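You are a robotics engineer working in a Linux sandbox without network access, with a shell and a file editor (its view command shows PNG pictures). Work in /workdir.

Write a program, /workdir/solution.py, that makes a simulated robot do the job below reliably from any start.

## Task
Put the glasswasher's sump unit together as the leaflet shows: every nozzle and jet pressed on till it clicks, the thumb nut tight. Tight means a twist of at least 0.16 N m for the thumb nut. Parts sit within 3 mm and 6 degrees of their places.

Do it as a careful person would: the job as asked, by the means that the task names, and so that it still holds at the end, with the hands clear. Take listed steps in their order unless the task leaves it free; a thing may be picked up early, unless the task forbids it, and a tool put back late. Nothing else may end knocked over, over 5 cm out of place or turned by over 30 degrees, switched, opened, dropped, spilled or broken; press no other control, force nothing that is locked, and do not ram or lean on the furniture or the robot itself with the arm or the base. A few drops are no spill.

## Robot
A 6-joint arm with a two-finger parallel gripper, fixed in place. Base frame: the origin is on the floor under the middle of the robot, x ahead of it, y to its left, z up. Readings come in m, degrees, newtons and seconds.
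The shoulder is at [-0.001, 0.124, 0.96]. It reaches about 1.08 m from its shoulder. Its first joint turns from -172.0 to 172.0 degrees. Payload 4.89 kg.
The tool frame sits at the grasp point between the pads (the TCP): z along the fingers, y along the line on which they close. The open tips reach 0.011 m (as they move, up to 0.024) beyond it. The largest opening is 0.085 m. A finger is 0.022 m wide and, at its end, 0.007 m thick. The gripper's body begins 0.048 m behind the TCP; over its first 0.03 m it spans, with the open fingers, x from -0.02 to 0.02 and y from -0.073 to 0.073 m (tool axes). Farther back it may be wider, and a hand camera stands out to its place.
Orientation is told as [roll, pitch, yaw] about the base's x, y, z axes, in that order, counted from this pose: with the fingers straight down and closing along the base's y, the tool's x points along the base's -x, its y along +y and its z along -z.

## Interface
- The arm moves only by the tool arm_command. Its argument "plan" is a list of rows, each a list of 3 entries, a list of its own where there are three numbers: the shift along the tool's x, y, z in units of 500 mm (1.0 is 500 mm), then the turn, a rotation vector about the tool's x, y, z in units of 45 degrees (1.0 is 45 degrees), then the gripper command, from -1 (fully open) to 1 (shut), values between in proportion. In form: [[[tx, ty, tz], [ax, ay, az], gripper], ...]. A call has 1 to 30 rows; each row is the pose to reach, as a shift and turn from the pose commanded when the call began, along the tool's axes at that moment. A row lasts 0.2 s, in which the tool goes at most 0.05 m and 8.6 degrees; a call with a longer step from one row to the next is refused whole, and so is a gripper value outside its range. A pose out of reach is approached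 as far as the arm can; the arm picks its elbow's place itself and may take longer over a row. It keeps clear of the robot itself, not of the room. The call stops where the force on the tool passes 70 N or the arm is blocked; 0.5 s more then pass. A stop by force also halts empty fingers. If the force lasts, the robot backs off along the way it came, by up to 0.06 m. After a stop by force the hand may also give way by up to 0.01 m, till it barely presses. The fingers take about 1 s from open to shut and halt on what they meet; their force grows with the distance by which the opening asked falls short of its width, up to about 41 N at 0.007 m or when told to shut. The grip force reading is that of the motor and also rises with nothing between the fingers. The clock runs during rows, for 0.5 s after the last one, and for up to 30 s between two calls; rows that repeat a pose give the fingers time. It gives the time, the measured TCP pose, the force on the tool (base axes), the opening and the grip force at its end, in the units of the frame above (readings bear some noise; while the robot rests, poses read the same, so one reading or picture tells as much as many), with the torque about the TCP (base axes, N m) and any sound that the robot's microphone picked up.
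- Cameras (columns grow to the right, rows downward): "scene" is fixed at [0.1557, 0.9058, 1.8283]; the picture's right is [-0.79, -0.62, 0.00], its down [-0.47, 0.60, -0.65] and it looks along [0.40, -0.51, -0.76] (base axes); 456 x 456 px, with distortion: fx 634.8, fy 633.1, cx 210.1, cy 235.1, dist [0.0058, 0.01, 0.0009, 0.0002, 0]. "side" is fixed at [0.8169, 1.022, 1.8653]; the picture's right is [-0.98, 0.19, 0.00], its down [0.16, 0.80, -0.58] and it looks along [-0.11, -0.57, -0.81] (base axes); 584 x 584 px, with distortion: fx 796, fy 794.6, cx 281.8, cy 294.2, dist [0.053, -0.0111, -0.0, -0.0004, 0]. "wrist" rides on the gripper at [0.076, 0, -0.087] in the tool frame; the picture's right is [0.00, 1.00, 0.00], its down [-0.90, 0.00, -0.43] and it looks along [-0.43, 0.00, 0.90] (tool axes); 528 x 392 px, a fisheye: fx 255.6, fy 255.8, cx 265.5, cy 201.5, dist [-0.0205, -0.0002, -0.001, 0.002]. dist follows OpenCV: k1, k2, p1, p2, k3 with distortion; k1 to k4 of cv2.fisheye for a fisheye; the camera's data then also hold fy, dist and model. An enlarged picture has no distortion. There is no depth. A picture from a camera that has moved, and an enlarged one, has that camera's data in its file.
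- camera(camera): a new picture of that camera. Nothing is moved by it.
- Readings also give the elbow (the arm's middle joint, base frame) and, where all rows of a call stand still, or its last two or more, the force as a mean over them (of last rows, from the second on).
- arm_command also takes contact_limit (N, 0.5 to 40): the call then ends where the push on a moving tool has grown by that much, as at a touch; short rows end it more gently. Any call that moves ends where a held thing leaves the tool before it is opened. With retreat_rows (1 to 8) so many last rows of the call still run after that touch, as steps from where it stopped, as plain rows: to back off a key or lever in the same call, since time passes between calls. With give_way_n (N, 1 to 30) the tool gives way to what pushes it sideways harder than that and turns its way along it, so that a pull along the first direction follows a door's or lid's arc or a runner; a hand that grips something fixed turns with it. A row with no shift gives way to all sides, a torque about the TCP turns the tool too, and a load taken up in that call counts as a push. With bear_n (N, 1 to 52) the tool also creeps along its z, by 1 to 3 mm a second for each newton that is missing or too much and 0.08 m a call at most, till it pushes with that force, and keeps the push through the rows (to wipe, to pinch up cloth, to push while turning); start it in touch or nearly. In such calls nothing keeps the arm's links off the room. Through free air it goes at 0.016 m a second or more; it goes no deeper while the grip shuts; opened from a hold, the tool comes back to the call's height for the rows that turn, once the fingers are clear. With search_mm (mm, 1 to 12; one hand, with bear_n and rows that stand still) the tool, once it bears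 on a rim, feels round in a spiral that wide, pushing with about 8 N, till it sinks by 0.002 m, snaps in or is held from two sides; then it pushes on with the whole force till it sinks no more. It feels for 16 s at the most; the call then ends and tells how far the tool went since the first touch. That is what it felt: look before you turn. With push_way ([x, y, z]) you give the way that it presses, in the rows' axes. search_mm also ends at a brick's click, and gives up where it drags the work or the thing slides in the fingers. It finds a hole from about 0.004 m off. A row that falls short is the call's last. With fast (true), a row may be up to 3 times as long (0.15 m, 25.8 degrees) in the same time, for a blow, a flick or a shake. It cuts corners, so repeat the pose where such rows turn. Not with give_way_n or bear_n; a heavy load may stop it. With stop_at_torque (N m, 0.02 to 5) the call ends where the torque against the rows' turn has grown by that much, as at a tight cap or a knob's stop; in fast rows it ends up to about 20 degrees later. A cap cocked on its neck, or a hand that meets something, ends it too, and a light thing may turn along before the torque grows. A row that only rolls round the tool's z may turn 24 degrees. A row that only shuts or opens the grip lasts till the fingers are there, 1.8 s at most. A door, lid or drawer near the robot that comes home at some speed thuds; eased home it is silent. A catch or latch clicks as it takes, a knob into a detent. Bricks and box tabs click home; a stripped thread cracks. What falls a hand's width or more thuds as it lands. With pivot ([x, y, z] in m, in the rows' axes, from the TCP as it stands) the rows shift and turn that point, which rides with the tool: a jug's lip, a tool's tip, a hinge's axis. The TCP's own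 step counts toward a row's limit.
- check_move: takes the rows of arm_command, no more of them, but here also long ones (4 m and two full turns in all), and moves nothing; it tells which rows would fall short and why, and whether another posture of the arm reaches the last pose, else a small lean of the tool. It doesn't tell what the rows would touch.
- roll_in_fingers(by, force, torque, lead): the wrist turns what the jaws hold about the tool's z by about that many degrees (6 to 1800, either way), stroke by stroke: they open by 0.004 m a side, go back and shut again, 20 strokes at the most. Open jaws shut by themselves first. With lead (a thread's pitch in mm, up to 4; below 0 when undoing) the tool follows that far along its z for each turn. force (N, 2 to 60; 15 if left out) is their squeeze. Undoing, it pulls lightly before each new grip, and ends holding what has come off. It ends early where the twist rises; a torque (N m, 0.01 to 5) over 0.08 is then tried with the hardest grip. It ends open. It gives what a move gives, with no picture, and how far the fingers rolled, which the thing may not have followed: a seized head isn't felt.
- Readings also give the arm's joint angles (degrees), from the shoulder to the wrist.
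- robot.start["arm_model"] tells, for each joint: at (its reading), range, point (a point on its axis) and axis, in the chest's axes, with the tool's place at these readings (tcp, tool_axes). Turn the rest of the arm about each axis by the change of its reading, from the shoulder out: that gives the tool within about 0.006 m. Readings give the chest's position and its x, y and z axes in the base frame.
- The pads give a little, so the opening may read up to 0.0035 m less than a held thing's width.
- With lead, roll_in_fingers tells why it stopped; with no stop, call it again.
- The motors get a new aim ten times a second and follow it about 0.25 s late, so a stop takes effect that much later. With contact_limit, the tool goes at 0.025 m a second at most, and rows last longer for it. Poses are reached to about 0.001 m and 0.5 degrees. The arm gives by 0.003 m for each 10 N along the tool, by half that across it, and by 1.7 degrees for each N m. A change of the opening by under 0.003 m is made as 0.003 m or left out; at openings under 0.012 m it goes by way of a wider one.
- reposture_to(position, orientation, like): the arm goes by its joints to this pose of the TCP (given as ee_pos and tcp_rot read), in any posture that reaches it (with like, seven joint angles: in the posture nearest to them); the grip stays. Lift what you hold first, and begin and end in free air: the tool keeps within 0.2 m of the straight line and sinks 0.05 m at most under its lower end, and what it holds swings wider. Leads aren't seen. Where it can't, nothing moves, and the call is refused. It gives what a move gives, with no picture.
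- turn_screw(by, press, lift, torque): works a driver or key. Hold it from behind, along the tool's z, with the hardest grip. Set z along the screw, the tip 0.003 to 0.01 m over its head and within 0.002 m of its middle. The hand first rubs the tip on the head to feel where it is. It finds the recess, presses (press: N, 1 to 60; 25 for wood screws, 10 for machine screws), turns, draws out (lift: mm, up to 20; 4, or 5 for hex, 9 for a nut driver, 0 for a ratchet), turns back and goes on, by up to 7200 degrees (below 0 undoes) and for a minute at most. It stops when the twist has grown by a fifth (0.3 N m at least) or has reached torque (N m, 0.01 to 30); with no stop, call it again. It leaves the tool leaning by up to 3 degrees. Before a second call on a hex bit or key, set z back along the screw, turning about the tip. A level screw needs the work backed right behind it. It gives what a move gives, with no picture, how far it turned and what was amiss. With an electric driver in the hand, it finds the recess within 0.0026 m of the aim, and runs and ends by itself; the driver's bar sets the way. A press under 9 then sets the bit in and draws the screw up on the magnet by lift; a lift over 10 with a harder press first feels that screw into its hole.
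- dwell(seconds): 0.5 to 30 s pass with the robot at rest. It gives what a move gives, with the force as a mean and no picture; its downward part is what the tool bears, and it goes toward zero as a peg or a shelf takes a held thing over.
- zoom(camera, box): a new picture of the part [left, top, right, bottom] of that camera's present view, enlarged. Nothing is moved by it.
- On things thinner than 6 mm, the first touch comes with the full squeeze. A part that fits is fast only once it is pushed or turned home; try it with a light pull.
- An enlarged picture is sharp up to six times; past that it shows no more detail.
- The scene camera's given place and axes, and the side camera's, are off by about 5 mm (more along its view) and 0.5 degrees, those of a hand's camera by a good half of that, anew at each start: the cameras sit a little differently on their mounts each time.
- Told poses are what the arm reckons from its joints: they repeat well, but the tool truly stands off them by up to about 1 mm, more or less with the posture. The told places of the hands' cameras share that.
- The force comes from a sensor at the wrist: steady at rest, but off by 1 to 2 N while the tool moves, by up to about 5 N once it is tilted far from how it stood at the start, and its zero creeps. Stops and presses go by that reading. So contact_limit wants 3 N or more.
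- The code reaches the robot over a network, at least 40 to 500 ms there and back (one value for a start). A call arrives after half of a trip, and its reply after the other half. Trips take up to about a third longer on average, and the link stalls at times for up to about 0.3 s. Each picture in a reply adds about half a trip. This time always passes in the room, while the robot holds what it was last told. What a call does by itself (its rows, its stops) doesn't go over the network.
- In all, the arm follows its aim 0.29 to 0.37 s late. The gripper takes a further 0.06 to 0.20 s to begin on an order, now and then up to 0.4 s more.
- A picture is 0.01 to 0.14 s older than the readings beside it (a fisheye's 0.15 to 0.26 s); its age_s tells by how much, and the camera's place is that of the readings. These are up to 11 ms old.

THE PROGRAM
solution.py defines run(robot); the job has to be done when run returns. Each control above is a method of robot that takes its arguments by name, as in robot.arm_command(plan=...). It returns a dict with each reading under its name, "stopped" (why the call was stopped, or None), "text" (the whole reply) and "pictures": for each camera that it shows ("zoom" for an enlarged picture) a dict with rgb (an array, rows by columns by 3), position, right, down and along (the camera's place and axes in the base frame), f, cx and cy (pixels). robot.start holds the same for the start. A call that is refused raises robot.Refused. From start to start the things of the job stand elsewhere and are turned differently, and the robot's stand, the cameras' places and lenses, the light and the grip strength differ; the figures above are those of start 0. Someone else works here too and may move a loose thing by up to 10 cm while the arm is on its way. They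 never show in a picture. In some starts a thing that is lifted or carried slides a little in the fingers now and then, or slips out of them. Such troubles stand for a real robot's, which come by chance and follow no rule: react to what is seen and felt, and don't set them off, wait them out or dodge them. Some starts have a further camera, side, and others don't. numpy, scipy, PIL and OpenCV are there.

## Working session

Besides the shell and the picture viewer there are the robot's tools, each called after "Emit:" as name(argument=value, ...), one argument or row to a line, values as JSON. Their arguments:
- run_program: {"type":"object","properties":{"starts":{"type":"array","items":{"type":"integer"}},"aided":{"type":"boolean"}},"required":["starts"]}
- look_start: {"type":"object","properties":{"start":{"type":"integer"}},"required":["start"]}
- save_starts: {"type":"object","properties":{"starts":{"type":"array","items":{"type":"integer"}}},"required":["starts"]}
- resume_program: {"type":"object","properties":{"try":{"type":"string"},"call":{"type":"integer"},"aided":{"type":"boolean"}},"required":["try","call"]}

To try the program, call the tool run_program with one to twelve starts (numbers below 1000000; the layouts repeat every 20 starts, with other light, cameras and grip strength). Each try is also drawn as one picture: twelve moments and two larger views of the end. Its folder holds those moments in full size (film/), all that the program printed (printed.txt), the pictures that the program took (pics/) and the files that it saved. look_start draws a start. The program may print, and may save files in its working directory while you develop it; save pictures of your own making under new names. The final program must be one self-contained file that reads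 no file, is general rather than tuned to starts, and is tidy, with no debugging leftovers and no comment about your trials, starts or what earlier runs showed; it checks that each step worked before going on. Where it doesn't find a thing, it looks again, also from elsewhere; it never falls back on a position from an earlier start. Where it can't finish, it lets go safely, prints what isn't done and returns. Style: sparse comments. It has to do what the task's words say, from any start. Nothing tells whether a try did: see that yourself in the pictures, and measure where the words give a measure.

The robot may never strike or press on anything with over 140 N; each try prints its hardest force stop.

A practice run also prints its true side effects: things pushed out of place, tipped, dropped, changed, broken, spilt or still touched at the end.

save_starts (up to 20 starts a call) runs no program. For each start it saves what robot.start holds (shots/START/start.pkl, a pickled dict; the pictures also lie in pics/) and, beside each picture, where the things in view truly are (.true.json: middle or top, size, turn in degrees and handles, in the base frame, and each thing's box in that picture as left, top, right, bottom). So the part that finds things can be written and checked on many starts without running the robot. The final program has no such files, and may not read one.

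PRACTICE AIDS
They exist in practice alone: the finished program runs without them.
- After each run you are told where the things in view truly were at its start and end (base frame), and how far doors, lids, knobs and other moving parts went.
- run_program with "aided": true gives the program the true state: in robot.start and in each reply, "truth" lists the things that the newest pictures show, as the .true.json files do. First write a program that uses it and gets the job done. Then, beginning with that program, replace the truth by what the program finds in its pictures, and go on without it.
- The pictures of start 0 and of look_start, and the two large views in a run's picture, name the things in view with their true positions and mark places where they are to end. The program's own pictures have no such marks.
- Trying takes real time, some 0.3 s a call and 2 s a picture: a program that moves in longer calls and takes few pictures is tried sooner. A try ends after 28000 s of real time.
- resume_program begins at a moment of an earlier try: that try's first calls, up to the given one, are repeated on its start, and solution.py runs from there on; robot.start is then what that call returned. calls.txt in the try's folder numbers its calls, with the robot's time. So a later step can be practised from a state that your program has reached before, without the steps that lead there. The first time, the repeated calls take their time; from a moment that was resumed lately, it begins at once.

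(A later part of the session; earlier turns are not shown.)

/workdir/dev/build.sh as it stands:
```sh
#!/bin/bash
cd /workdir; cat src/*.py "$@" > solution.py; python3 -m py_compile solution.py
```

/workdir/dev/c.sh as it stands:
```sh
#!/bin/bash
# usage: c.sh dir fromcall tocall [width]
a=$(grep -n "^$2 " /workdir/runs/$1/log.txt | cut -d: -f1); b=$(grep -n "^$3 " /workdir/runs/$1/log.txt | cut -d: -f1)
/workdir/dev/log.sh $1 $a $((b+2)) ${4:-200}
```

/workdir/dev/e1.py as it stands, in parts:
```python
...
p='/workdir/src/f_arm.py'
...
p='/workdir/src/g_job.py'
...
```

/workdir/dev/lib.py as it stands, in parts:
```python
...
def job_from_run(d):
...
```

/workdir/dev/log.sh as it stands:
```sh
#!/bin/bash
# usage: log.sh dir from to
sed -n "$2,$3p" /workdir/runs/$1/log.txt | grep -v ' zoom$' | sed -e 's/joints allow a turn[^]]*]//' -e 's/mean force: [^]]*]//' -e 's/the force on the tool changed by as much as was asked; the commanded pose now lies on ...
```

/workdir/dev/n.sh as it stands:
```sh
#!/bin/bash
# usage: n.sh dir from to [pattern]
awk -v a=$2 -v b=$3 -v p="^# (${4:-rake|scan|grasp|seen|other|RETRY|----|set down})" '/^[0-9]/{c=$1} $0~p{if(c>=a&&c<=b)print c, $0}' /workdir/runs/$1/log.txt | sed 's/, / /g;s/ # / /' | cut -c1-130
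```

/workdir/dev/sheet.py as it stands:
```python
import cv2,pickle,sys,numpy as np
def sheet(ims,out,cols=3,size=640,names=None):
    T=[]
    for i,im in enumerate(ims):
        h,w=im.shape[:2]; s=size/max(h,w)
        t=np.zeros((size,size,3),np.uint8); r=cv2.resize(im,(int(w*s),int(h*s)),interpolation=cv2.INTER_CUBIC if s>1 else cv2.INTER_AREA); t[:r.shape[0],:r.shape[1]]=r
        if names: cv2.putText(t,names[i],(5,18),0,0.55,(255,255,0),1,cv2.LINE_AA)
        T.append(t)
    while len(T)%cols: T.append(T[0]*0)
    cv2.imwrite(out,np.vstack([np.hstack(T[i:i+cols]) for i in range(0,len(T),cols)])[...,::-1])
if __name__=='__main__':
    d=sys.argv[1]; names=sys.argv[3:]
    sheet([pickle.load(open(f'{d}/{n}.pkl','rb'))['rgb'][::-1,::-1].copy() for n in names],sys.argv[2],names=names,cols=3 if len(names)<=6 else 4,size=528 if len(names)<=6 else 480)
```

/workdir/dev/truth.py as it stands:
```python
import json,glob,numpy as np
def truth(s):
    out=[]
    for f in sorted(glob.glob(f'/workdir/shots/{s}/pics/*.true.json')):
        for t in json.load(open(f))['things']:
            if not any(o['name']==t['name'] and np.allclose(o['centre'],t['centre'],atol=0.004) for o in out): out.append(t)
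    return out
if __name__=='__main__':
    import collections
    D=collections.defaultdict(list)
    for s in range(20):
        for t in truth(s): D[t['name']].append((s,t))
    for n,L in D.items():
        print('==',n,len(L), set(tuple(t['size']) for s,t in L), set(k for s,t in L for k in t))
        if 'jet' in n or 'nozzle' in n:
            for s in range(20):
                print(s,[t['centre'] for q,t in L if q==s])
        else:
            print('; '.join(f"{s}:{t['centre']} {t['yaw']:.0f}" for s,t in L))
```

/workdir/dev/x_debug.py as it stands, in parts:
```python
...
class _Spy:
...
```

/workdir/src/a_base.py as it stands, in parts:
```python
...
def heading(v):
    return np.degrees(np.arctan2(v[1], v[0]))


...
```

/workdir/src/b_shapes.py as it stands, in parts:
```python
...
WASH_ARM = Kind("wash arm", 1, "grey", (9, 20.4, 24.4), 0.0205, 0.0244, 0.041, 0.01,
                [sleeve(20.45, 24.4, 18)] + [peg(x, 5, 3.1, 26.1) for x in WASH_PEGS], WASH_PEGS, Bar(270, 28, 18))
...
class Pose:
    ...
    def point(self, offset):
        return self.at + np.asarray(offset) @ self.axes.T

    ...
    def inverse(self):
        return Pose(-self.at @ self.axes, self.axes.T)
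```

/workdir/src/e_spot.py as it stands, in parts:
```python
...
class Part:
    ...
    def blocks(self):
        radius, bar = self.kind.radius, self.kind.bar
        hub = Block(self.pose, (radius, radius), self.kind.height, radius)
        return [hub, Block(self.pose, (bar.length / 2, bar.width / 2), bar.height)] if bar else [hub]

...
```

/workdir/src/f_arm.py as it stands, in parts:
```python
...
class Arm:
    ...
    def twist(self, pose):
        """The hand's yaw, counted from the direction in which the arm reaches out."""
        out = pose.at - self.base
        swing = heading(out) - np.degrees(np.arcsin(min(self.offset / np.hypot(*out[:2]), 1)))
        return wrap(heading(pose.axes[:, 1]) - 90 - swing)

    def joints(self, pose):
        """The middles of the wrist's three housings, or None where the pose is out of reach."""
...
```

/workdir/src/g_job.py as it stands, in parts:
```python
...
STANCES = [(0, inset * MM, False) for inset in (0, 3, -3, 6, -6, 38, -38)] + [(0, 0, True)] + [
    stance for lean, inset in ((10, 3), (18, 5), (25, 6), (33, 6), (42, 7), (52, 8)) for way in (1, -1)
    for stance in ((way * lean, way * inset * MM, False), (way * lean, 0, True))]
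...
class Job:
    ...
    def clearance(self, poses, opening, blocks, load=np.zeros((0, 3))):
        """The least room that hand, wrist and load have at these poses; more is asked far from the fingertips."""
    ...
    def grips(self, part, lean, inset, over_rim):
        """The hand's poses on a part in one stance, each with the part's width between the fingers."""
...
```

```bash
cd /workdir && cat src/e_spot.py src/c_view.py
```

```text
class TopView:
    """The part of a picture within radius of a point, as seen from straight above with pixels of 1 mm."""

    def __init__(self, view, around, radius, fallen=False):
        self.view = view
        self.points = grid(around + UP * 0.02, np.eye(3), radius + 0.03, radius + 0.03, MM)
        pixels = view.project(self.points)
        flat, shown = sample(view.smooth, pixels), view.shows(pixels)
        self.inside = shown & (np.linalg.norm((self.points - around)[..., :2], axis=2) < radius)
        self.flat, self.field = flat, edge_field(flat)
        hue, saturation, value = hsv(flat)
        shade = value / (cv2.medianBlur(value.astype(np.uint8), 91) + 1.0)
        plain = saturation < np.where(is_green(flat), 0.24, 0.3)
        lines = np.ones((1, 7)), np.ones((7, 1)), np.eye(5), np.eye(5)[::-1]
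        dots = value < 0.9 * np.min([cv2.morphologyEx(value, cv2.MORPH_CLOSE, np.uint8(line)) for line in lines], 0)
        yellow = (np.abs(hue - 47) < 15) & (saturation > 0.42)
        paints = {"pitch": shade < 0.27,
                  "black": (shade > 0.27) & (shade < 0.68) & (saturation * value < 18),
                  "white": plain & (shade > 1.15),
                  "grey": plain & (shade > 0.7),
                  "dotted": plain & ndimage.binary_dilation(dots, iterations=5),
                  "blue": (np.abs(hue - 215) < 22) & (saturation > 0.4),
                  "yellow": yellow,
                  "brass": ndimage.binary_dilation(yellow, iterations=4, mask=value > 235),
                  "red": (np.abs(wrap(hue - 2)) < 14) & (saturation > 0.38)}
        if fallen:
            paints["pitch"] = paints["black"] = paints["pitch"] | paints["black"]
            paints["white"] = paints["grey"]
        self.paints = {colour: np.float32(mask & shown) for colour, mask in paints.items()}

    def peaks(self, score, least, spacing):
        """Rays to the peaks of a score, the best first, each with its height."""
        score = score + np.linspace(0, 0.001, score.size).reshape(score.shape)  # breaks ties
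        peaks = (score > least) & (score == cv2.dilate(score, np.ones((int(spacing),) * 2))) & self.inside
        order = np.argsort(-score[peaks])
        return list(zip(self.points[peaks][order] - self.view.eye, score[peaks][order]))

    def faces(self, kind):
        """How much each place looks like a round face of the kind's size and colour."""
        inner, outer, height = kind.face
        depth = self.view.eye[2] - self.points[0, 0, 2]
        y, x = np.mgrid[-32:33, -32:33] * (depth + 0.017 - height * MM) / depth
        r, bearing = np.hypot(x, y), np.arctan2(y, x)
        rims = sum(np.exp(-0.5 * (r - rim) ** 2) for rim in (inner, outer) if rim)
        roundness = sum(cv2.filter2D(self.field[..., k], -1, np.float32(rims * wave(2 * bearing) / rims.sum()))
                        for k, wave in enumerate((np.cos, np.sin)))
        painted = mean(self.paints[kind.colour], (r >= inner) & (r < outer - 0.5))
        return (roundness + 0.3 * painted) * (painted > 0.5)

    def patches(self, kind):
        """How much each place looks like a lone patch of the kind's size and colour, of whatever outline."""
        r, span = np.hypot(*np.mgrid[-45:46, -45:46]) * MM, kind.span()
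        core, around = np.maximum(1 - (r / span) ** 2, 0), (r > span) & (r < span + 0.012)
        return mean(self.paints[kind.colour], core) - 1.5 * mean(self.paints[kind.colour], around)

    def stripes(self, kind):
        """How much each place looks like the middle of an arm's bar."""
        cells, score = np.mgrid[-130:131, -130:131].transpose(1, 2, 0), 0
        near = np.linalg.norm(cells, axis=2) * MM < kind.bar.length / 2
        for across in (level(yaw)[0, :2] for yaw in range(0, 180, 2)):
            marks = stripe(lambda aside: np.roll(self.flat, np.int32(np.round(across * aside / MM)), (0, 1)), kind)
            score = np.maximum(score, mean(marks * self.paints[kind.colour], near * np.exp(-0.4 * (cells @ across) ** 2)))
        return score


def mean(image, weights):
    return cv2.filter2D(image, -1, np.float32(weights / weights.sum()))


def stripe(colours, kind):
    """How clearly a line runs along an arm's bar, from 0 to 1; colours gives what is seen so far aside from it."""
    left, right, inner_left, inner_right = (np.log(colours(kind.radius * k) + 15) for k in (0.8, -0.8, 0.25, -0.25))
    contrast = np.minimum(np.linalg.norm(inner_left - left, axis=2), np.linalg.norm(inner_right - right, axis=2))
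    return np.clip((contrast - np.linalg.norm(inner_left - inner_right, axis=2)) / 0.2, 0, 1)


def bar_axes(view, kind, at):
    """Which way an arm with its hub at that place points, or None where no bar leaves the hub."""
    angles = np.radians(np.arange(0, 180, 0.5))[:, None, None]
    along = np.concatenate([np.cos(angles), np.sin(angles), 0 * angles], 2)
    spine = at + UP * kind.bar.height + along * np.outer([-1, 1], np.arange(0.028, 0.12, 0.004)).reshape(-1, 1)
    marks = stripe(lambda aside: view.colours(spine + np.cross(UP, along) * aside), kind)
    score = ndimage.gaussian_filter1d(np.mean(marks * view.shows(view.project(spine)), 1), 2, mode="wrap")
    return level(score.argmax() / 2) if score.max() > 0.3 else None


@dataclass(eq=False)
class Part:
    kind: Kind
    pose: Pose
    score: float = 0.0

    def top(self):
        return self.pose.point(UP * self.kind.height)

    def middle(self):
        return self.pose.point(UP * self.kind.height / 2)

    def bottom(self):
        """The point under the middle that is level with the lowest one."""
        slant = np.radians(tilt(self.pose.axes))
        lowest = (self.kind.shape[0].profile @ [-np.sin(slant), np.cos(slant)]).min(initial=0)
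        return np.append(self.middle()[:2], self.pose.at[2] + lowest)

    def stands(self):
        return tilt(self.pose.axes) < 35

    def in_sight(self, eye, ray):
        return min(off_line(point, eye, ray) for point in (self.pose.at, self.middle(), self.top())) < self.kind.radius

    def blocks(self):
        radius, bar = self.kind.radius, self.kind.bar
        hub = Block(self.pose, (radius, radius), self.kind.height, radius)
        return [hub, Block(self.pose, (bar.length / 2, bar.width / 2), bar.height)] if bar else [hub]

    def obstacles(self):
        if self.stands():
            return self.blocks()
        thick, axes = np.hypot(self.kind.radius, self.kind.height / 2), level(heading(self.pose.axes[:, 0]))
        return [Block(Pose(self.middle(), axes), (self.kind.span(), thick), thick, thick)]


def strongest(parts, position):
    """Of the parts that claim the same position, the ones that are seen best."""
    kept = []
    for part in sorted(parts, key=lambda part: -part.score):
        if all(apart(position(part), position(other)) > 0.7 * (part.kind.radius + other.kind.radius) for other in kept):
            kept.append(part)
    return kept


def spot(view, room, around, radius):
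    """The loose parts that stand upright within radius of a point on the table."""
    top, found = TopView(view, around, radius), []
    for kind in KINDS:
        rise = UP * kind.face[2] * MM
        rail = RAIL_HEIGHT * (kind is RING)
        for ray, score in top.peaks(top.faces(kind), 0.33, 3 * kind.face[1])[:kind.count + 3]:
            at = room.landing(view, ray, rail + rise[2]) + UP * rail
            axes = bar_axes(view, kind, at) if kind.pegs else np.eye(3)
            rim = grid(at + rise, np.eye(3), kind.radius, kind.radius, 1.99 * kind.radius)
            if axes is not None and room.is_open(at) and view.shows(view.project(rim)).all():
                pose = fit(view, kind.shape, Pose(at, axes), 0.004, spin=2 if kind.pegs else 0)
                if pose.quality > 0.55:
                    found.append(Part(kind, pose, pose.quality + score + 0.4 * bool(kind.pegs)))
    return strongest(found, lambda part: view.at_height(part.top() - view.eye, room.table))


def hints(view, kind, around, radius):
    """Rays to what might be a fallen part of that kind, each with its score."""
    top = TopView(view, around, radius, fallen=True)
    score = np.maximum(top.faces(kind) - 0.3, top.stripes(kind) if kind.pegs else top.patches(kind))
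    return top.peaks(score, 0.25, np.hypot(2 * kind.radius, kind.height) / MM)


def recognise_arm(view, room, kind, at):
    """The best fitting pose of an arm near that point; it may lie on its side and across other things."""
    axes, ray = bar_axes(view, kind, at - UP * kind.bar.height), at - view.eye
    if axes is None:
        return Pose(at, np.eye(3))
    shape, hinge = kind.flank(), unit(np.cross(ray, axes[:, 0]))
    fits = [fit_bar(view, kind.shape, Pose(at - UP * kind.height / 2, axes), 0.03)]
    fits[0].quality = agreement(view, kind.shape, fits[0]) * (fits[0].at[2] > room.table - 0.005)
    for roll in np.radians([55, -55, 72, -72, 90, -90, 108, -108]):
        rolled = Pose(np.zeros(3), axes @ turn([roll, 0, 0])).shifted(-UP * kind.bar.height / 2)
        guesses = [rolled.turned(0, turn(hinge * pitch), view.at_height(ray, room.floor(at) + kind.radius + rise))
                   for rise in np.arange(0, 0.03, 0.006) for pitch in np.radians(np.arange(-12, 13, 3))]
        fits.append(best_fit(view, shape, guesses, 0.025, rise=0.005, sway=5, spin=2))
        fits[-1].quality = agreement(view, shape, fits[-1])
    return best(fits)


def recognise(view, room, kind, at):
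    """The best fitting pose of a part near that point, however it has come to rest."""
    if kind.pegs:
        return recognise_arm(view, room, kind, at)
    fits = []
    for slant in np.radians((0, 20, 45, 70, 90) + (110, 135, 160, 180) * (kind not in EITHER_WAY_UP)):
        guesses = []
        for yaw in np.linspace(0, 360, 1 + 2 * int(np.sin(slant) * max(kind.span() / 0.0015, 12)), endpoint=False):
            part = Part(kind, Pose(np.zeros(3), level(yaw) @ turn([0, slant, 0])))
            for rail in (0, RAIL_HEIGHT) if slant == 0 else (0,):
                under = room.landing(view, at - view.eye, rail + (part.middle() - part.bottom())[2])
                guesses.append(Pose(under + UP * rail - part.bottom(), part.pose.axes))
        fits.append(best_fit(view, kind.shape, guesses, 0.012, rise=0.002, sway=10))
    slants = np.array([tilt(pose.axes) for pose in fits])
    unlikely = 0.08 * (np.abs(wrap(slants, 90)) > 10) + 0.05 * (slants > 120)
    return fits[np.argmax([pose.quality for pose in fits] - unlikely)]


class View:
    """A picture with its camera; mount corrects the told place and axes of the hand camera."""

    def __init__(self, picture, mount=np.zeros(6)):
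        self.picture = picture
        self.rgb = np.ascontiguousarray(picture["rgb"])
        self.smooth = cv2.GaussianBlur(self.rgb.astype(np.float32), (0, 0), 1.0)
        self.focal = np.array([picture["f"], picture.get("fy", picture["f"])])
        self.middle = np.array([picture["cx"], picture["cy"]])
        self.told = Rotation.from_matrix([picture[k] for k in ("right", "down", "along")]).as_matrix()
        self.remount(mount)

    @cached_property
    def edges(self):
        field = edge_field(self.smooth)
        return cv2.GaussianBlur(field, (0, 0), 0.8) - 0.7 * cv2.GaussianBlur(field, (0, 0), 5)

    def remount(self, mount):
        self.axes = turn(mount[3:]) @ self.told
        self.eye = np.asarray(self.picture["position"]) + mount[:3] @ self.told

    def project(self, points):
        v = (points - self.eye) @ self.axes.T
        k = self.picture.get("dist")
        if self.picture.get("model") == "fisheye":
            t = np.arctan2(np.linalg.norm(v[..., :2], axis=-1), v[..., 2])[..., None]
            xy = unit(v[..., :2]) * t * np.polyval([*k[::-1], 1], t * t)
        else:
            xy = v[..., :2] / np.maximum(v[..., 2:], 1e-3)
            if k is not None:
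                xy = xy * np.polyval([k[1], k[0], 1], np.minimum((xy * xy).sum(-1, keepdims=True), 1))
        return self.middle + self.focal * xy

    def ray(self, pixel):
        return np.append((pixel - self.middle) / self.focal, 1) @ self.axes

    def at_height(self, ray, z):
        return self.eye + ray * (z - self.eye[2]) / ray[2]

    def shows(self, pixels, margin=2):
        return ((pixels >= margin) & (pixels < np.array(self.rgb.shape[1::-1]) - 1 - margin)).all(-1)

    def colours(self, points):
        return sample(self.smooth, self.project(points))


def sample(image, pixels):
    where = np.asarray(pixels, np.float32)
    values = cv2.remap(image, where if where.ndim == 3 else where[None], None, cv2.INTER_LINEAR,
                       borderMode=cv2.BORDER_REPLICATE)
    return values if where.ndim == 3 else values[0]


def grid(centre, axes, half_x, half_y, step):
    x, y = np.meshgrid(np.arange(-half_x, half_x, step), np.arange(-half_y, half_y, step), indexing="ij")
    return centre + x[..., None] * axes[:, 0] + y[..., None] * axes[:, 1]


def hsv(rgb):
    """Hue in degrees, saturation from 0 to 1, and brightness."""
    rgb = np.asarray(rgb, np.float32)
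    return np.moveaxis(cv2.cvtColor(rgb.reshape(-1, 1, 3), cv2.COLOR_RGB2HSV).reshape(rgb.shape), -1, 0)


def is_green(rgb):
    hue, saturation, value = hsv(rgb)
    return (hue > 95) & (hue < 175) & (saturation > 0.2) & (value > 25)
```

```bash
cd /workdir && dev/n.sh 043_start79 0 200 | head -50; ls runs/043_start79 runs/043_start78; cat dev/lib.py
```

```text
36 scan wash nozzle 1.77 q=0.87 at=[392.0 -230.9 723.6] d=[0.7 0.0 -5.0] r=[-1.4 5.1 80.1]
41 scan spacer bush 1.62 q=0.84 at=[473.6 -151.5 721.2] d=[2.5 1.7 -7.4] r=[-0.3 -0.1 -0.0]
41 ---- overflow pipe
41 grasp 25 [16.0 0.0 45.0] 19.7
43 seen q=0.73 at=[288.1 -596.6 720.8] d=[0.3 0.7 0.3] r=[-0.0 -0.0 0.0]
60 ---- fine filter
60 grasp 0 [-0.0 -0.0 39.0] 16.1
62 seen q=0.94 at=[517.3 -508.8 726.9] d=[1.3 1.8 0.3] r=[-0.0 0.0 0.0]
78 ---- scrap strainer
78 grasp 0 [-0.0 0.0 52.0] 38.8
80 other q=0.21 at=[474.4 -569.4 749.4] d=[8.5 -0.0 22.8] r=[104.6 27.6 -115.8]
80 seen q=0.04 at=[465.9 -569.3 726.6] d=[1.9 -6.9 0.0] r=[0.0 -0.0 0.0]
80 RETRY the scrap strainer isn't where it was
81 ---- scrap strainer
84 scan scrap strainer 1.70 q=0.92 at=[409.3 -576.1 726.7] d=[0.3 1.2 -19.8] r=[-0.3 0.2 -0.0]
84 grasp 0 [-0.0 -0.0 52.0] 8.0
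86 seen q=0.82 at=[409.5 -575.6 726.8] d=[0.1 0.5 0.0] r=[0.0 -0.0 0.0]
101 ---- bearing ring
101 grasp 0 [0.0 0.0 20.0] 5.1
103 seen q=0.81 at=[774.8 -127.0 734.8] d=[0.3 1.0 0.2] r=[-0.0 -0.0 0.0]
121 ---- wash arm
121 grasp
121 RETRY there is no room to take the wash arm
122 ---- wash arm
125 scan wash arm 1.07 q=0.39 at=[505.0 -393.4 743.6] d=[-6.3 2.0 10.9] r=[46.8 122.4 79.8]
126 scan wash arm 1.07 q=0.39 at=[468.8 -351.8 749.5] d=[-14.8 14.9 16.8] r=[59.6 120.3 84.7]
127 scan wash arm 0.36 q=0.00 at=[672.5 -313.8 754.8] d=[0.0 0.0 0.0] r=[0.0 0.0 0.0]
130 scan wash arm 0.71 q=0.26 at=[528.9 -388.1 736.6] d=[-0.9 26.5 3.8] r=[-27.0 -78.3 105.2]
131 scan wash arm 0.69 q=0.26 at=[654.8 -294.8 743.9] d=[-28.3 5.0 -10.8] r=[2.4 -4.2 42.2]
132 scan wash arm 0.70 q=0.28 at=[713.1 -236.4 782.7] d=[-17.0 22.2 28.0] r=[98.9 42.0 17.0]
135 scan wash arm 0.99 q=0.30 at=[493.6 -300.2 757.9] d=[18.0 24.1 3.2] r=[12.3 65.7 125.4]
136 scan wash arm 0.91 q=0.24 at=[626.3 -417.4 748.5] d=[-35.7 10.0 15.7] r=[75.2 72.9 79.7]
137 scan wash arm 0.88 q=0.24 at=[698.4 -156.4 741.3] d=[-27.0 15.1 8.5] r=[53.1 98.6 108.9]
140 scan wash arm 0.90 q=0.19 at=[458.1 -321.9 751.4] d=[-4.3 26.2 18.6] r=[-17.5 -56.6 122.5]
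141 scan wash arm 0.94 q=0.23 at=[490.1 -380.5 760.2] d=[-17.3 13.7 27.4] r=[40.5 101.8 99.9]
142 scan wash arm 0.93 q=0.26 at=[742.5 -283.1 759.5] d=[-31.0 21.0 26.7] r=[21.0 79.9 159.9]
145 scan wash arm 0.90 q=0.31 at=[579.9 -389.7 777.4] d=[10.8 27.0 22.7] r=[-23.7 -59.5 121.7]
146 scan wash arm 0.76 q=0.21 at=[768.8 -191.9 753.1] d=[3.9 20.7 20.3] r=[-56.7 -99.4 106.8]
147 scan wash arm 0.81 q=0.27 at=[734.9 -156.9 741.3] d=[0.7 24.0 8.5] r=[-39.3 -102.4 97.1]
150 scan wash arm 0.91 q=0.41 at=[656.1 -330.2 771.6] d=[-7.4 -0.1 16.9] r=[83.2 46.6 24.3]
151 scan wash arm 0.90 q=0.40 at=[646.8 -339.7 776.7] d=[9.2 17.2 21.9] r=[85.6 43.2 27.3]
152 scan wash arm 0.33 q=0.00 at=[781.1 -438.2 732.8] d=[0.0 0.0 0.0] r=[0.0 0.0 0.0]
155 scan wash arm 0.80 q=0.30 at=[693.8 -323.9 759.6] d=[23.0 2.0 4.8] r=[-78.1 -37.8 26.5]
156 scan wash arm 0.33 q=0.00 at=[943.6 -344.4 732.8] d=[0.0 0.0 0.0] r=[0.0 0.0 0.0]
157 scan wash arm 0.32 q=0.00 at=[791.1 -425.2 732.8] d=[0.0 0.0 0.0] r=[0.0 0.0 0.0]
160 scan wash arm 1.01 q=0.30 at=[463.3 -354.8 758.2] d=[1.4 -0.6 25.5] r=[47.2 84.3 118.1]
161 scan wash arm 0.55 q=0.25 at=[617.0 -400.8 784.2] d=[-0.5 -37.5 29.4] r=[-106.9 -35.4 33.4]
164 scan wash arm 1.82 q=1.04 at=[861.6 -25.3 727.5] d=[-3.6 0.0 -11.3] r=[-0.0 0.3 134.8]
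164 grasp
164 RETRY there is no room to take the wash arm
runs/043_start78:
calls.txt
film.png
log.txt
printed.txt
solution.py

runs/043_start79:
calls.txt
film.png
log.txt
printed.txt
solution.py
import sys,pickle,glob,json,os; sys.path.insert(0,'/workdir/dev')
exec(''.join(open(f).read() for f in sorted(glob.glob('/workdir/src/*.py'))))
from truth import truth
from sheet import sheet
np.set_printoptions(suppress=True,linewidth=200,precision=4)
def pic(f):
    f=f.rsplit('.',1)[0]; d=json.load(open(f+'.json')); d={k:(np.array(v) if isinstance(v,list) else v) for k,v in d.items()}
    d['rgb']=cv2.imread(f+'.png')[...,::-1].copy(); return d
def draw(view,items,scale=1):
    im=cv2.resize(view.rgb,None,fx=scale,fy=scale,interpolation=cv2.INTER_CUBIC)
    for shape,pose in items:
        for p in outline(view,shape,pose)[1]: cv2.circle(im,tuple(np.round((p*scale+(scale-1)/2)*16).astype(int)),14,(255,0,255),-1,cv2.LINE_AA,4)
    return im
SURVEYS=(0,21,22,23,25,27,28,33,34,35,37,39)
def survey(s):
    d=pickle.load(open(f'/workdir/runs/007_start{s}/survey.pkl','rb'))
    return [View(t,d['mount']) for t in d['tiles']],Pose(*d['place']),Pose(*d['plate'])
NOTES=[]
def note(*a): NOTES.append(a)
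class R: pass
def offline_job(s):
    tiles,place,plate=survey(s); r=R(); r.start=pickle.load(open(f'/workdir/shots/{s%20}/start.pkl','rb')); job=Job(r); job.place=place
    job.room=Room(tiles,place,plate); f=f'/tmp/loose{s}.pkl'
    if not os.path.exists(f):
        L=strongest([p for i,v in enumerate(tiles) for p in spot(v,job.room,place.point([(-0.07,0.17)[i%2],(i//2-1)*0.35,0.0]),0.28)],lambda p:p.pose.at)
        pickle.dump([(KINDS.index(p.kind),p.pose.at,p.pose.axes) for p in L],open(f,'wb'))
    job.loose=[Part(KINDS[k],Pose(a,x)) for k,a,x in pickle.load(open(f,'rb'))]
    return job
import re
class Run:
    def __init__(s,d):
        s.d=d; s.L=open(f'/workdir/runs/{d}/log.txt').read().splitlines()
        calls=[int(l.split()[0]) for l in s.L if re.match(r'\d+ (zoom|camera)$',l)]
        s.files=dict(zip(calls,[f for f in sorted(glob.glob(f'/workdir/runs/{d}/pics/*.png'),key=lambda f:int(f.split('/')[-1].split('_')[0])) if not f.split('/')[-1].startswith('000')]))
        m=[l for l in s.L if l.startswith('# mount')]
        s.mount=np.array(eval(re.search(r'\[.*\]',m[0])[0])) if m else np.zeros(6)
    def view(s,c): return View(pic(s.files[c]),s.mount)
    def hand(s,c):
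        best=None
        for l in s.L:
            if l[0]!='#' and int(l.split()[0])<=c and ' F [' in l: best=l
        v=re.findall(r'\[[^]]*\]',best[best.index(' t='):])
        return Pose(np.array(eval(v[0]))/1000,Rotation.from_euler('xyz',eval(v[1]),degrees=True).as_matrix()@hand_axes(0))
    def notes(s,tag,step=None):
        cur=None;c=0
        for l in s.L:
            if l.startswith('# ----'): cur=l[7:]
            elif l[0]!='#': c=int(l.split()[0])
            elif l.startswith('# '+tag) and step in (None,cur):
                v=[np.array(eval(x)) for x in re.findall(r'\[[^]]*\]',l)]
                yield c,cur,v,l

def show(items,cols=5,size=280,out='/workdir/dev/a.png'):
    ims=[];lab=[]
    for d,a,b in items:
        r=Run(d)
        for c in r.files:
            if a<=c<=b: ims.append(cv2.imread(r.files[c])[::-1,::-1,::-1].copy()); lab.append(f'{d[-2:]}:{c}')
    sheet(ims,out,cols,size,lab)

def job_from_run(d):
    r=Run(d); s=int(d.split('start')[1]); rb=R(); rb.start=pickle.load(open(f'/workdir/shots/{s%20}/start.pkl','rb')); job=Job(rb)
    f=f'/tmp/job_{d}.pkl'; cs=sorted(r.files)
    c0=next(r.notes('misfit'))[0]; tiles=[r.view(c) for c in [c for c in cs if c>c0][:6]]
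    if not os.path.exists(f):
        place=find_workplace([View(pic(f'/workdir/runs/{d}/pics/000_{c}.png')) for c in('scene','wrist')])
        plate=find_plate(View(pic(r.files[cs[0]])))
        _,plate,_=solve_mount([View(pic(r.files[c])) for c in cs[1:] if c<=c0],plate); place.at[2]=plate.at[2]
        room=Room(tiles,place,plate)
        L=strongest([p for i,v in enumerate(tiles) for p in spot(v,room,place.point([(-0.07,0.17)[i%2],(i//2-1)*0.35,0.0]),0.28)],lambda p:p.pose.at)
        pickle.dump(((place.at,place.axes),(plate.at,plate.axes),[(KINDS.index(p.kind),p.pose.at,p.pose.axes) for p in L]),open(f,'wb'))
    place,plate,L=pickle.load(open(f,'rb')); job.place=Pose(*place); job.room=Room(tiles,job.place,Pose(*plate))
    job.loose=[Part(KINDS[k],Pose(a,x)) for k,a,x in L]; job.tiles=tiles
    return r,job
def wide_views(r,a,b):
    out=[]; prev=None
    for l in r.L:
        if l[0]=='#': continue
        c=int(l.split()[0])
        if a<=c<=b and c in r.files and prev not in r.files:
            v=r.view(c)
            if v.rgb.shape[0]/2/v.focal[0]>0.33: out.append((c,v))
        prev=c
    return out
```

```bash
cd /workdir && cat dev/x_survey.py; cat dev/sum.py; dev/n.sh 043_start78 0 400 "rake|scan|grasp|seen|other|RETRY|----|set down|left|held|seat|room" | head -90
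```

```text
def run(robot):
    import pickle
    arm=Arm(robot)
    place=find_workplace([View(robot.start['pictures'][k]) for k in ('scene','wrist')])
    yaw=heading(place.axes[:,0])
    def vantage(eye):
        for pull in np.arange(0,0.3,0.01):
            p=arm.with_eye_at(eye+unit(arm.base-eye)*pull,hand_axes(yaw))
            if arm.joints(p) is not None: return p
    top=Pose(arm.aim.at+UP*max(0,place.at[2]+0.28-arm.aim.at[2]),arm.aim.axes)
    ok=[arm.move(top,vantage(place.point([-0.08,0,0.42])))]
    plate=find_plate(arm.look(place.at,0.18)); q=plate.quality
    tip=plate.point(UP*SPINDLE_TOP); views=[]
    for dy,lean,ahead,h in [(90,0,0.03,0.17),(90,0,0,0.035),(90,0,0.076,0.035),(0,0,0.076,0.035),(0,-22,0.02,0.04),(0,20,0.02,0.04),(0,0,0,0.035),(-90,0,0,0.035),(-90,0,0.076,0.035),(-90,0,0.03,0.17)]:
        axes=hand_axes(yaw+dy,lean); p=Pose(tip-axes@[ahead,0,h],axes)
        if arm.joints(p) is None: ok.append(None); continue
        ok.append(arm.move(p)); views.append(arm.look(tip-UP*0.012,0.02))
    arm.mount,plate,err=solve_mount(views,plate)
    place.at[2]=plate.at[2]; tiles=[]
    for y in (-0.28,0,0.28):
        ok.append(arm.move(vantage(place.point([-0.07,y,0.44]))))
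        for x in (-0.07,0.17):
            tiles.append(arm.look(place.point([x,y*1.25,0]),0.21).picture)
    print((arm.mount*1000).round(1),plate.at.round(4),round(err*1000,2),round(q,2),all(ok) or ok)
    pickle.dump(dict(mount=arm.mount,plate=(plate.at,plate.axes),place=(place.at,place.axes),tiles=tiles,cal=[v.picture for v in views]),open('survey.pkl','wb'))
import sys,re,glob
for d in sorted(sum((glob.glob(f'/workdir/runs/{a}*') for a in sys.argv[1:]),[])):
    L=open(d+'/log.txt').read().splitlines(); out=[]; c=0; cur=''; empty=False; lo={}; e=[]
    for l in L:
        if l[0]!='#':
            c=l.split()[0]
            if 'thud' in l or 'pop' in l or 'crack' in l: out.append(f"{c}:{re.search(r'heard: \S+',l)[0]}")
            continue
        t=l.split()[1]; q=re.search(r'q=(\S+)',l); q=q and float(q[1])
        if t=='----': cur=l.split()[-1]
        elif t in('EMPTY','END'): empty=t=='EMPTY'
        elif empty:
            if q and q>0.3: e.append(f"{l.split()[3]}{q}")
        elif t in('RETRY','askew','depth','nut'): out.append(f"{c}:{l[2:].replace('RETRY the ','!')}")
        elif t=='set': out.append(f"{c}:set({cur}{l[10:]})")
        elif t=='clicked' and l.split()[2]=='0': out.append(f'{c}:noclick')
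        elif t=='left' and float(l.split()[2])>11.5: out.append(f'{c}:left{l.split()[2]}')
        elif t in('seen','held','seat','inspect','final'):
            v=[eval(x) for x in re.findall(r'\[[^]]*\]',l)]
            if t=='inspect' and (q<0.34 or q>0.5): continue
            if q<0.48 or t=='held' and (max(map(abs,v[1]))>1.6 or max(map(abs,v[2]))>3) or t in('inspect','final') and max(map(abs,v[1]))>(2 if t=='final' or cur not in('jet','nozzle') else 4): out.append(f"{c}:{t}({cur} {q} {v[1]}"+(f" {v[2]})" if t=='held' else ')'))
    import collections; n=collections.Counter(); o2=[]
    for o in out:
        k=re.sub(r'[-\d. \[\],]+','',o); n[k]+=1
        if n[k]<=(4 if 'set(' in k else 2): o2.append(o)
    out=o2+[f'({k} x{v})' for k,v in n.items() if v>(4 if 'set(' in k else 2)]
    print('==',d.split('/')[-1],'; '.join(out).replace(', ',' '),'| EMPTY:'*bool(e),*e)
31 ---- overflow pipe
31 grasp 0 [0.0 -0.0 45.0] 28.1
33 seen q=0.70 at=[761.7 -8.1 719.3] d=[0.6 0.4 0.0] r=[-0.0 -0.0 -0.0]
37 room 16.8
39 seat q=0.78 at=[617.2 83.7 719.3] d=[0.3 -0.0 -0.0] r=[0.0 0.0 0.0]
41 held q=0.50 at=[1.2 -0.6 44.0] d=[1.3 -0.6 -1.8] r=[0.2 0.6 0.0]
43 left 12.4
45 left 12.4
47 left 12.9
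49 left 12.8
51 left 12.5
53 left 13.6
55 left 12.4
57 left 12.8
59 left 13.7
61 RETRY the overflow pipe didn't go on
62 room 16.6
64 seat q=0.80 at=[617.0 83.5 719.1] d=[0.0 -0.2 -0.2] r=[0.0 -0.0 0.0]
66 held q=0.51 at=[1.4 -0.5 43.9] d=[0.2 0.1 -0.1] r=[0.1 -0.1 -0.0]
69 left 12.9
71 left 12.0
73 left 12.8
75 left 13.2
77 left 12.0
79 left 13.7
81 left 12.1
83 left 12.7
85 left 13.2
87 RETRY the overflow pipe didn't go on
88 set down 0 1 39.5
94 ---- overflow pipe
97 scan overflow pipe 1.47 q=0.68 at=[560.5 -166.2 725.6] d=[1.8 -2.6 -24.8] r=[-4.1 -2.1 -0.0]
97 grasp 0 [-2.0 -1.0 45.0] 40.2
99 other q=0.72 at=[558.6 -162.5 725.9] d=[-2.2 3.3 0.3] r=[4.2 2.6 0.0]
99 seen q=0.72 at=[558.6 -162.5 725.9] d=[-1.9 3.7 0.4] r=[4.2 2.6 0.0]
103 room 12.4
105 seat q=0.81 at=[617.2 83.4 719.2] d=[0.3 -0.3 -0.1] r=[0.0 -0.0 0.0]
107 held q=0.47 at=[0.5 -0.2 45.0] d=[-0.1 -0.1 -0.4] r=[-0.2 -0.4 -0.0]
109 left 1.0
114 ---- fine filter
114 grasp 0 [-0.0 0.0 39.0] 15.2
116 other q=0.47 at=[719.8 -146.9 767.5] d=[-14.3 -2.9 42.2] r=[56.1 122.2 -26.0]
116 seen q=0.47 at=[719.8 -146.9 767.5] d=[-4.4 -2.6 42.2] r=[56.1 122.2 -26.0]
116 RETRY the fine filter doesn't lie as it seemed
117 ---- fine filter
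117 grasp 33 [-21.0 0.0 13.0] 9.3
119 other q=0.45 at=[731.9 -165.4 762.0] d=[12.9 -16.5 -5.5] r=[-25.4 11.6 -161.4]
119 seen q=0.45 at=[731.9 -165.4 762.0] d=[12.1 -18.5 -5.5] r=[-25.4 11.6 -161.4]
119 RETRY the fine filter doesn't lie as it seemed
120 ---- fine filter
120 grasp 42 [-20.0 0.0 23.0] 16.3
122 other q=0.36 at=[710.3 -145.2 748.5] d=[-31.0 22.5 -13.5] r=[-6.9 46.2 86.0]
122 seen q=0.09 at=[741.3 -167.7 762.0] d=[9.4 -2.3 0.0] r=[-0.0 -0.0 0.0]
122 RETRY the fine filter isn't where it was
123 ---- fine filter
126 scan fine filter 1.89 q=0.93 at=[702.1 -206.2 724.9] d=[-0.7 2.2 -18.4] r=[-0.9 1.0 0.0]
126 grasp 0 [0.0 -0.0 39.0] 30.0
128 seen q=0.72 at=[702.8 -205.9 725.2] d=[0.7 0.3 0.3] r=[0.0 -0.0 -0.0]
132 room 12.4
134 seat q=0.75 at=[617.1 83.7 719.5] d=[0.1 -0.1 0.2] r=[0.0 0.0 0.0]
136 held q=0.76 at=[0.1 -0.0 38.4] d=[-0.1 0.3 -0.5] r=[-1.0 -1.0 0.0]
138 left 10.8
140 left 0.5
145 ---- scrap strainer
145 grasp 10 [8.0 0.0 53.0] 18.2
147 seen q=0.81 at=[845.2 -301.3 719.5] d=[0.8 0.5 0.1] r=[-0.0 -0.0 -0.0]
153 room 19.3
154 RETRY the scrap strainer slipped out of the fingers
161 ---- scrap strainer
168 scan scrap strainer 0.81 q=0.33 at=[703.0 50.5 766.2] d=[9.8 18.7 4.9] r=[70.6 68.2 -71.0]
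171 scan scrap strainer 0.78 q=0.40 at=[701.6 48.5 765.8] d=[9.3 19.5 4.4] r=[70.1 67.1 -71.1]
172 scan scrap strainer 0.73 q=0.40 at=[701.6 131.1 765.2] d=[9.4 7.7 3.8] r=[68.6 66.8 -72.4]
175 scan scrap strainer 0.77 q=0.39 at=[381.6 -217.7 744.2] d=[18.8 2.0 4.9] r=[-114.1 21.0 117.3]
176 scan scrap strainer 0.74 q=0.46 at=[360.6 -335.1 744.3] d=[-7.2 23.6 5.0] r=[52.0 78.7 -52.1]
179 scan scrap strainer 0.76 q=0.41 at=[389.3 -83.4 755.7] d=[11.4 -5.6 16.4] r=[151.3 36.7 -57.9]
184 scan scrap strainer 0.75 q=0.34 at=[703.6 110.6 766.0] d=[10.5 -25.8 4.7] r=[-70.0 67.7 71.4]
185 scan scrap strainer 0.78 q=0.41 at=[703.6 37.0 767.4] d=[7.7 -7.7 6.1] r=[-72.1 69.8 70.1]
190 scan scrap strainer 0.62 q=0.27 at=[384.5 97.5 745.6] d=[3.4 10.6 6.2] r=[74.0 69.6 -68.1]
197 scan scrap strainer 0.71 q=0.21 at=[370.5 312.9 744.4] d=[-17.8 17.2 5.0] r=[46.1 81.8 -45.4]
```

```bash
cd /workdir && cat > dev/x_cap.py <<'E'

_g=_Spy.__getattr__
class _Cap(BaseException): pass
def _ga(self,name):
    if self.n>=CAP: raise _Cap()
    return _g(self,name)
_Spy.__getattr__=_ga
_run2=run
def run(robot):
    try: _run2(robot)
    except _Cap: pass
E
echo "CAP=200" > /tmp/cap.py; dev/build.sh dev/x_debug.py /tmp/cap.py dev/x_cap.py; dev/c.sh 043_start78 36 60 170
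```

```text
36 mv 1 t=68 [761.6 -8.2 765.2] [0.0 0.0 -0.2] F [-0.4 1.0 0.7] M [-0.14 -0.07 -0.01] w=31.6 |  
37 mv 3 t=70 [761.7 -8.0 805.2] [0.0 -0.1 -0.2] F [-0.7 0.5 -0.1] M [-0.07 -0.11 -0.02] w=31.6 | 
# room 16.8
38 mv 8 t=73 [592.9 -16.5 831.9] [0.0 0.3 -30.2] F [0.5 0.8 0.2] M [-0.12 0.06 0.0] w=31.6 | 
# seat q=0.78 at=[617.2 83.7 719.3] d=[0.3 -0.0 -0.0] r=[0.0 0.0 0.0]
40 mv 6 t=76 [567.2 -1.7 819.2] [0.1 0.3 -30.2] F [0.1 0.6 1.1] M [-0.09 0.01 0.01] w=31.6 | 
# held q=0.50 at=[1.2 -0.6 44.0] d=[1.3 -0.6 -1.8] r=[0.2 0.6 0.0]
42 mv 3 t=78 [567.8 -1.5 804.5] [0.4 -0.6 -30.2] F [0.1 1.3 -0.2] M [-0.18 0.0 0.0] w=31.6 | 
# settle 0 0.2
43 mv 16 lim=4.0 t=81 [567.5 -1.6 797.8] [0.4 -0.6 -30.2] F [-0.7 0.6 1.4] M [-0.07 -0.06 -0.01] w=31.6 |  stopped in row 8: TOUCH
# left 12.4
44 mv 1 t=82 [567.7 -1.3 801.3] [0.4 -0.6 -30.2] F [0.0 1.1 -0.5] M [-0.15 0.0 -0.01] w=31.6 | 
45 mv 14 lim=4.5 t=84 [567.6 -1.5 797.8] [0.4 -0.6 -30.2] F [-0.6 0.7 0.3] M [-0.09 -0.05 -0.01] w=31.6 |  stopped in row 6: TOUCH
# left 12.4
46 mv 1 t=85 [567.5 -1.6 800.8] [0.4 -0.6 -30.2] F [-0.4 0.4 -0.1] M [-0.05 -0.07 -0.02] w=31.6 | 
47 mv 14 lim=5.0 t=87 [567.5 -2.4 798.3] [0.4 -0.6 -30.2] F [-0.4 0.6 0.2] M [-0.07 -0.07 -0.01] w=31.6 |  stopped in row 6: TOUCH
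# left 12.9
48 mv 1 t=88 [567.5 -2.5 801.1] [0.4 -0.6 -30.2] F [-0.8 1.0 0.1] M [-0.13 -0.12 -0.01] w=31.6 | 
49 mv 14 lim=5.5 t=90 [567.9 -1.1 798.2] [0.4 -0.6 -30.2] F [-0.7 0.4 0.6] M [-0.06 -0.07 -0.01] w=31.6 |  stopped in row 6: TOUCH
# left 12.8
50 mv 1 t=92 [568.0 -0.8 801.2] [0.4 -0.6 -30.2] F [-0.3 0.5 0.0] M [-0.07 -0.04 0.0] w=31.6 | 
51 mv 15 lim=6.0 t=94 [567.6 -2.0 797.9] [0.4 -0.6 -30.2] F [-1.1 1.2 1.1] M [-0.13 -0.12 0.0] w=31.6 |  stopped in row 7: TOUCH
# left 12.5
52 mv 1 t=95 [567.4 -2.0 801.0] [0.4 -0.6 -30.2] F [-0.8 1.1 0.3] M [-0.16 -0.12 -0.01] w=31.6 | 
53 mv 15 lim=6.5 t=97 [568.4 -2.1 799.0] [0.4 -0.6 -30.2] F [0.1 0.9 1.4] M [-0.06 0.06 0.01] w=31.6 |  stopped in row 7: TOUCH
# left 13.6
54 mv 1 t=99 [568.3 -2.3 801.7] [0.4 -0.6 -30.2] F [-0.1 0.6 0.9] M [-0.08 -0.01 -0.02] w=31.6 | 
55 mv 16 lim=7.0 t=101 [567.8 -0.8 797.8] [0.4 -0.6 -30.2] F [-0.5 1.2 1.7] M [-0.19 -0.04 0.0] w=31.6 |  stopped in row 8: TOUCH
# left 12.4
56 mv 1 t=102 [567.5 -0.7 800.8] [0.4 -0.6 -30.2] F [-0.4 0.4 0.5] M [-0.06 -0.06 -0.01] w=31.6 | 
57 mv 15 lim=7.5 t=105 [567.4 -2.8 798.2] [0.4 -0.6 -30.2] F [-0.6 1.1 1.2] M [-0.09 -0.06 -0.01] w=31.6 |  stopped in row 8: TOUCH
# left 12.8
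58 mv 1 t=106 [567.6 -2.7 801.2] [0.4 -0.6 -30.2] F [0.3 1.0 0.7] M [-0.12 0.04 -0.01] w=31.6 | 
59 mv 15 lim=8.0 t=108 [568.9 -1.1 799.1] [0.4 -0.6 -30.2] F [0.3 0.6 0.9] M [-0.09 0.03 0.0] w=31.6 |  stopped in row 7: TOUCH
# left 13.7
60 mv 1 t=110 [568.7 -1.1 801.9] [0.4 -0.6 -30.2] F [-0.9 0.2 0.2] M [-0.03 -0.13 -0.01] w=31.6 | 
61 mv 4 t=111 [567.5 -1.4 814.0] [0.4 -0.6 -30.2] F [0.3 0.7 0.1] M [-0.09 0.04 -0.01] w=31.6 | 
# RETRY the overflow pipe didn't go on
```

Emit:
run_program(
  starts=[78,79],
)

```text
start 78: the program ran to its end; ended at 391 s after 200 calls; force stops 0; side effects: none; picture: runs/044_start78/film.png
truly, at the start (base frame, m): sump plate middle [0.617, 0.084, 0.799], turned -90.0 degrees; fine filter middle [0.725, -0.144, 0.744], turned -90.0 degrees; scrap strainer middle [0.845, -0.301, 0.74], turned 78.0 degrees; overflow pipe middle [0.761, -0.008, 0.745], turned -98.0 degrees; bearing ring middle [0.729, 0.304, 0.736], turned -92.0 degrees; wash arm middle [0.648, 0.44, 0.739], turned 178.0 degrees; spacer bush middle [0.765, 0.144, 0.728], turned -135.0 degrees; rinse arm middle [0.646, 0.372, 0.737], turned 178.0 degrees; bearing ring middle [0.654, 0.306, 0.736], turned -92.0 degrees; wash nozzle middle [0.462, -0.133, 0.728], turned 17.0 degrees; wash nozzle middle [0.585, -0.366, 0.728], turned 112.0 degrees; wash nozzle middle [0.437, -0.326, 0.728], turned -46.0 degrees; wash nozzle middle [0.528, -0.376, 0.728], turned -15.0 degrees; rinse jet middle [0.69, -0.403, 0.728], turned -104.0 degrees; rinse jet middle [0.456, -0.05, 0.728], turned -85.0 degrees; rinse jet middle [0.47, -0.01, 0.728], turned 128.0 degrees
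truly, at the end (base frame, m): sump plate middle [0.617, 0.084, 0.799], turned -90.0 degrees; fine filter middle [0.567, 0.169, 0.76], turned -80.0 degrees; scrap strainer middle [0.567, 0.168, 0.774], turned 117.0 degrees; overflow pipe middle [0.568, -0.001, 0.767], turned -128.0 degrees; bearing ring middle [0.729, 0.304, 0.736], turned -92.0 degrees; wash arm middle [0.617, 0.084, 0.813], turned 90.0 degrees; spacer bush middle [0.765, 0.144, 0.728], turned -135.0 degrees; rinse arm middle [0.646, 0.372, 0.737], turned 178.0 degrees; bearing ring middle [0.617, 0.084, 0.797], turned -112.0 degrees; wash nozzle middle [0.617, 0.024, 0.826], turned -72.0 degrees; wash nozzle middle [0.578, -0.163, 0.734], turned 132.0 degrees; wash nozzle middle [0.617, 0.144, 0.826], turned 35.0 degrees; wash nozzle middle [0.528, -0.376, 0.728], turned -15.0 degrees; rinse jet middle [0.69, -0.403, 0.728], turned -104.0 degrees; rinse jet middle [0.456, -0.05, 0.728], turned -85.0 degrees; rinse jet middle [0.47, -0.01, 0.728], turned 128.0 degrees

start 79: the program ran to its end; ended at 487 s after 200 calls; force stops 0; side effects: none; picture: runs/044_start79/film.png
truly, at the start (base frame, m): sump plate middle [0.603, -0.256, 0.799], turned -136.0 degrees; fine filter middle [0.517, -0.508, 0.744], turned -135.0 degrees; scrap strainer middle [0.465, -0.561, 0.746], turned -135.0 degrees; overflow pipe middle [0.289, -0.595, 0.745], turned -114.0 degrees; bearing ring middle [0.827, -0.179, 0.736], turned -135.0 degrees; wash arm middle [0.862, -0.024, 0.739], turned 135.0 degrees; spacer bush middle [0.473, -0.15, 0.728], turned 103.0 degrees; rinse arm middle [0.814, -0.073, 0.737], turned 135.0 degrees; bearing ring middle [0.774, -0.126, 0.736],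 turned -135.0 degrees; wash nozzle middle [0.52, -0.707, 0.728], turned 88.0 degrees; wash nozzle middle [0.162, -0.452, 0.728], turned 126.0 degrees; wash nozzle middle [0.391, -0.23, 0.728], turned 43.0 degrees; wash nozzle middle [0.245, -0.455, 0.734], turned 145.0 degrees; rinse jet middle [0.675, -0.392, 0.728], turned -30.0 degrees; rinse jet middle [0.726, -0.41, 0.728], turned -27.0 degrees; rinse jet middle [0.278, -0.428, 0.734], turned 133.0 degrees
truly, at the end (base frame, m): sump plate middle [0.603, -0.256, 0.799], turned -136.0 degrees; fine filter middle [0.63, -0.161, 0.76], turned -111.0 degrees; scrap strainer middle [0.63, -0.161, 0.774], turned -100.0 degrees; overflow pipe middle [0.508, -0.279, 0.767], turned -70.0 degrees; bearing ring middle [0.827, -0.179, 0.736], turned -135.0 degrees; wash arm middle [0.862, -0.024, 0.739], turned 135.0 degrees; spacer bush middle [0.473, -0.15, 0.728], turned 103.0 degrees; rinse arm middle [0.814, -0.073, 0.737], turned 135.0 degrees; bearing ring middle [0.603, -0.256, 0.797], turned -153.0 degrees; wash nozzle middle [0.52, -0.707, 0.728], turned 88.0 degrees; wash nozzle middle [0.162, -0.452, 0.728], turned 126.0 degrees; wash nozzle middle [0.391, -0.23, 0.728], turned 43.0 degrees; wash nozzle middle [0.245, -0.455, 0.734], turned 145.0 degrees; rinse jet middle [0.675, -0.392, 0.728], turned -30.0 degrees; rinse jet middle [0.726, -0.41, 0.728], turned -27.0 degrees; rinse jet middle [0.278, -0.428, 0.734], turned 133.0 degrees
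Trying again: there is no room to take the wash arm
Trying again: there is no room to take the wash arm
Trying again: there is no room to take the wash arm
```

```bash
cd /workdir/dev && cat > t.py <<'E'
from lib import *
r,job=job_from_run('044_start79')
print('place',job.place.at,heading(job.place.axes[:,0]))
for f in job.room.fences: print(job.place.inverse().point(f.pose.at),f.half,f.height,f.pose.quality, heading(f.pose.axes[:,0]))
part=[p for p in job.loose if p.kind is WASH_ARM][0]
print(job.place.inverse().point(part.pose.at))
for st in STANCES:
    for pose,w in job.grips(part,*st):
        j=job.arm.joints(pose)
        print(st, round(job.arm.twist(pose)), j is not None, [round(job.clearance([pose],w,[b])*1000) for b in job.room.fences], round(job.clearance([pose],w,job.blocks(part))*1000))
ims=[cv2.imread('/workdir/runs/044_start79/pics/000_scene.png')[...,::-1].copy()]+[t.rgb[::-1,::-1].copy() for t in job.tiles[4:]]
sheet(ims,'a.png',3,480,['scene','t4','t5'])
E
python3 t.py | head -30
```

```text
place [ 0.6053 -0.3459  0.7208] -44.26299919707569
[-0.0129 -1.4799  0.    ] (3, 1) 3 0.9999999999999614 135.2370008029243
[-0.     1.454  0.   ] (3, 1) 3 0.8065059197576216 -44.26299919707569
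[0.2909 0.006  0.1182] (0.15, 0.21) 0.005 0.8635046720504761 -34.2629991970757
[-0.0399  0.4086  0.006 ]
(0, 0.0, False) 146 True [631, -38, 234] -38
(0, 0.0, False) -34 True [631, -38, 245] -38
(0, 0.003, False) 146 True [631, -38, 235] -38
(0, 0.003, False) -34 True [631, -37, 243] -37
(0, -0.003, False) 146 True [631, -37, 232] -37
(0, -0.003, False) -34 True [631, -38, 247] -38
(0, 0.006, False) 146 True [631, -38, 237] -38
(0, 0.006, False) -34 True [631, -37, 241] -37
(0, -0.006, False) 146 True [631, -37, 230] -37
(0, -0.006, False) -34 True [631, -38, 249] -38
(0, 0.038, False) 145 True [631, -38, 256] -38
(0, -0.038, False) -32 True [630, -37, 221] -37
(0, 0, True) 146 True [631, -38, 234] -38
(0, 0, True) -34 True [631, -38, 245] -38
(10, 0.003, False) 146 True [631, -37, 221] -37
(10, 0.003, False) -34 True [632, -38, 251] -38
(10, 0, True) 146 True [631, -37, 220] -37
(10, 0, True) -34 True [632, -38, 253] -38
(-10, -0.003, False) 146 True [632, -38, 249] -38
(-10, -0.003, False) -34 True [631, -37, 236] -37
(-10, 0, True) 146 True [632, -38, 251] -38
(-10, 0, True) -34 True [631, -37, 234] -37
(18, 0.005, False) 146 True [632, -37, 213] -37
(18, 0.005, False) -34 True [634, -38, 255] -38
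(18, 0, True) 147 True [632, -37, 210] -37
```

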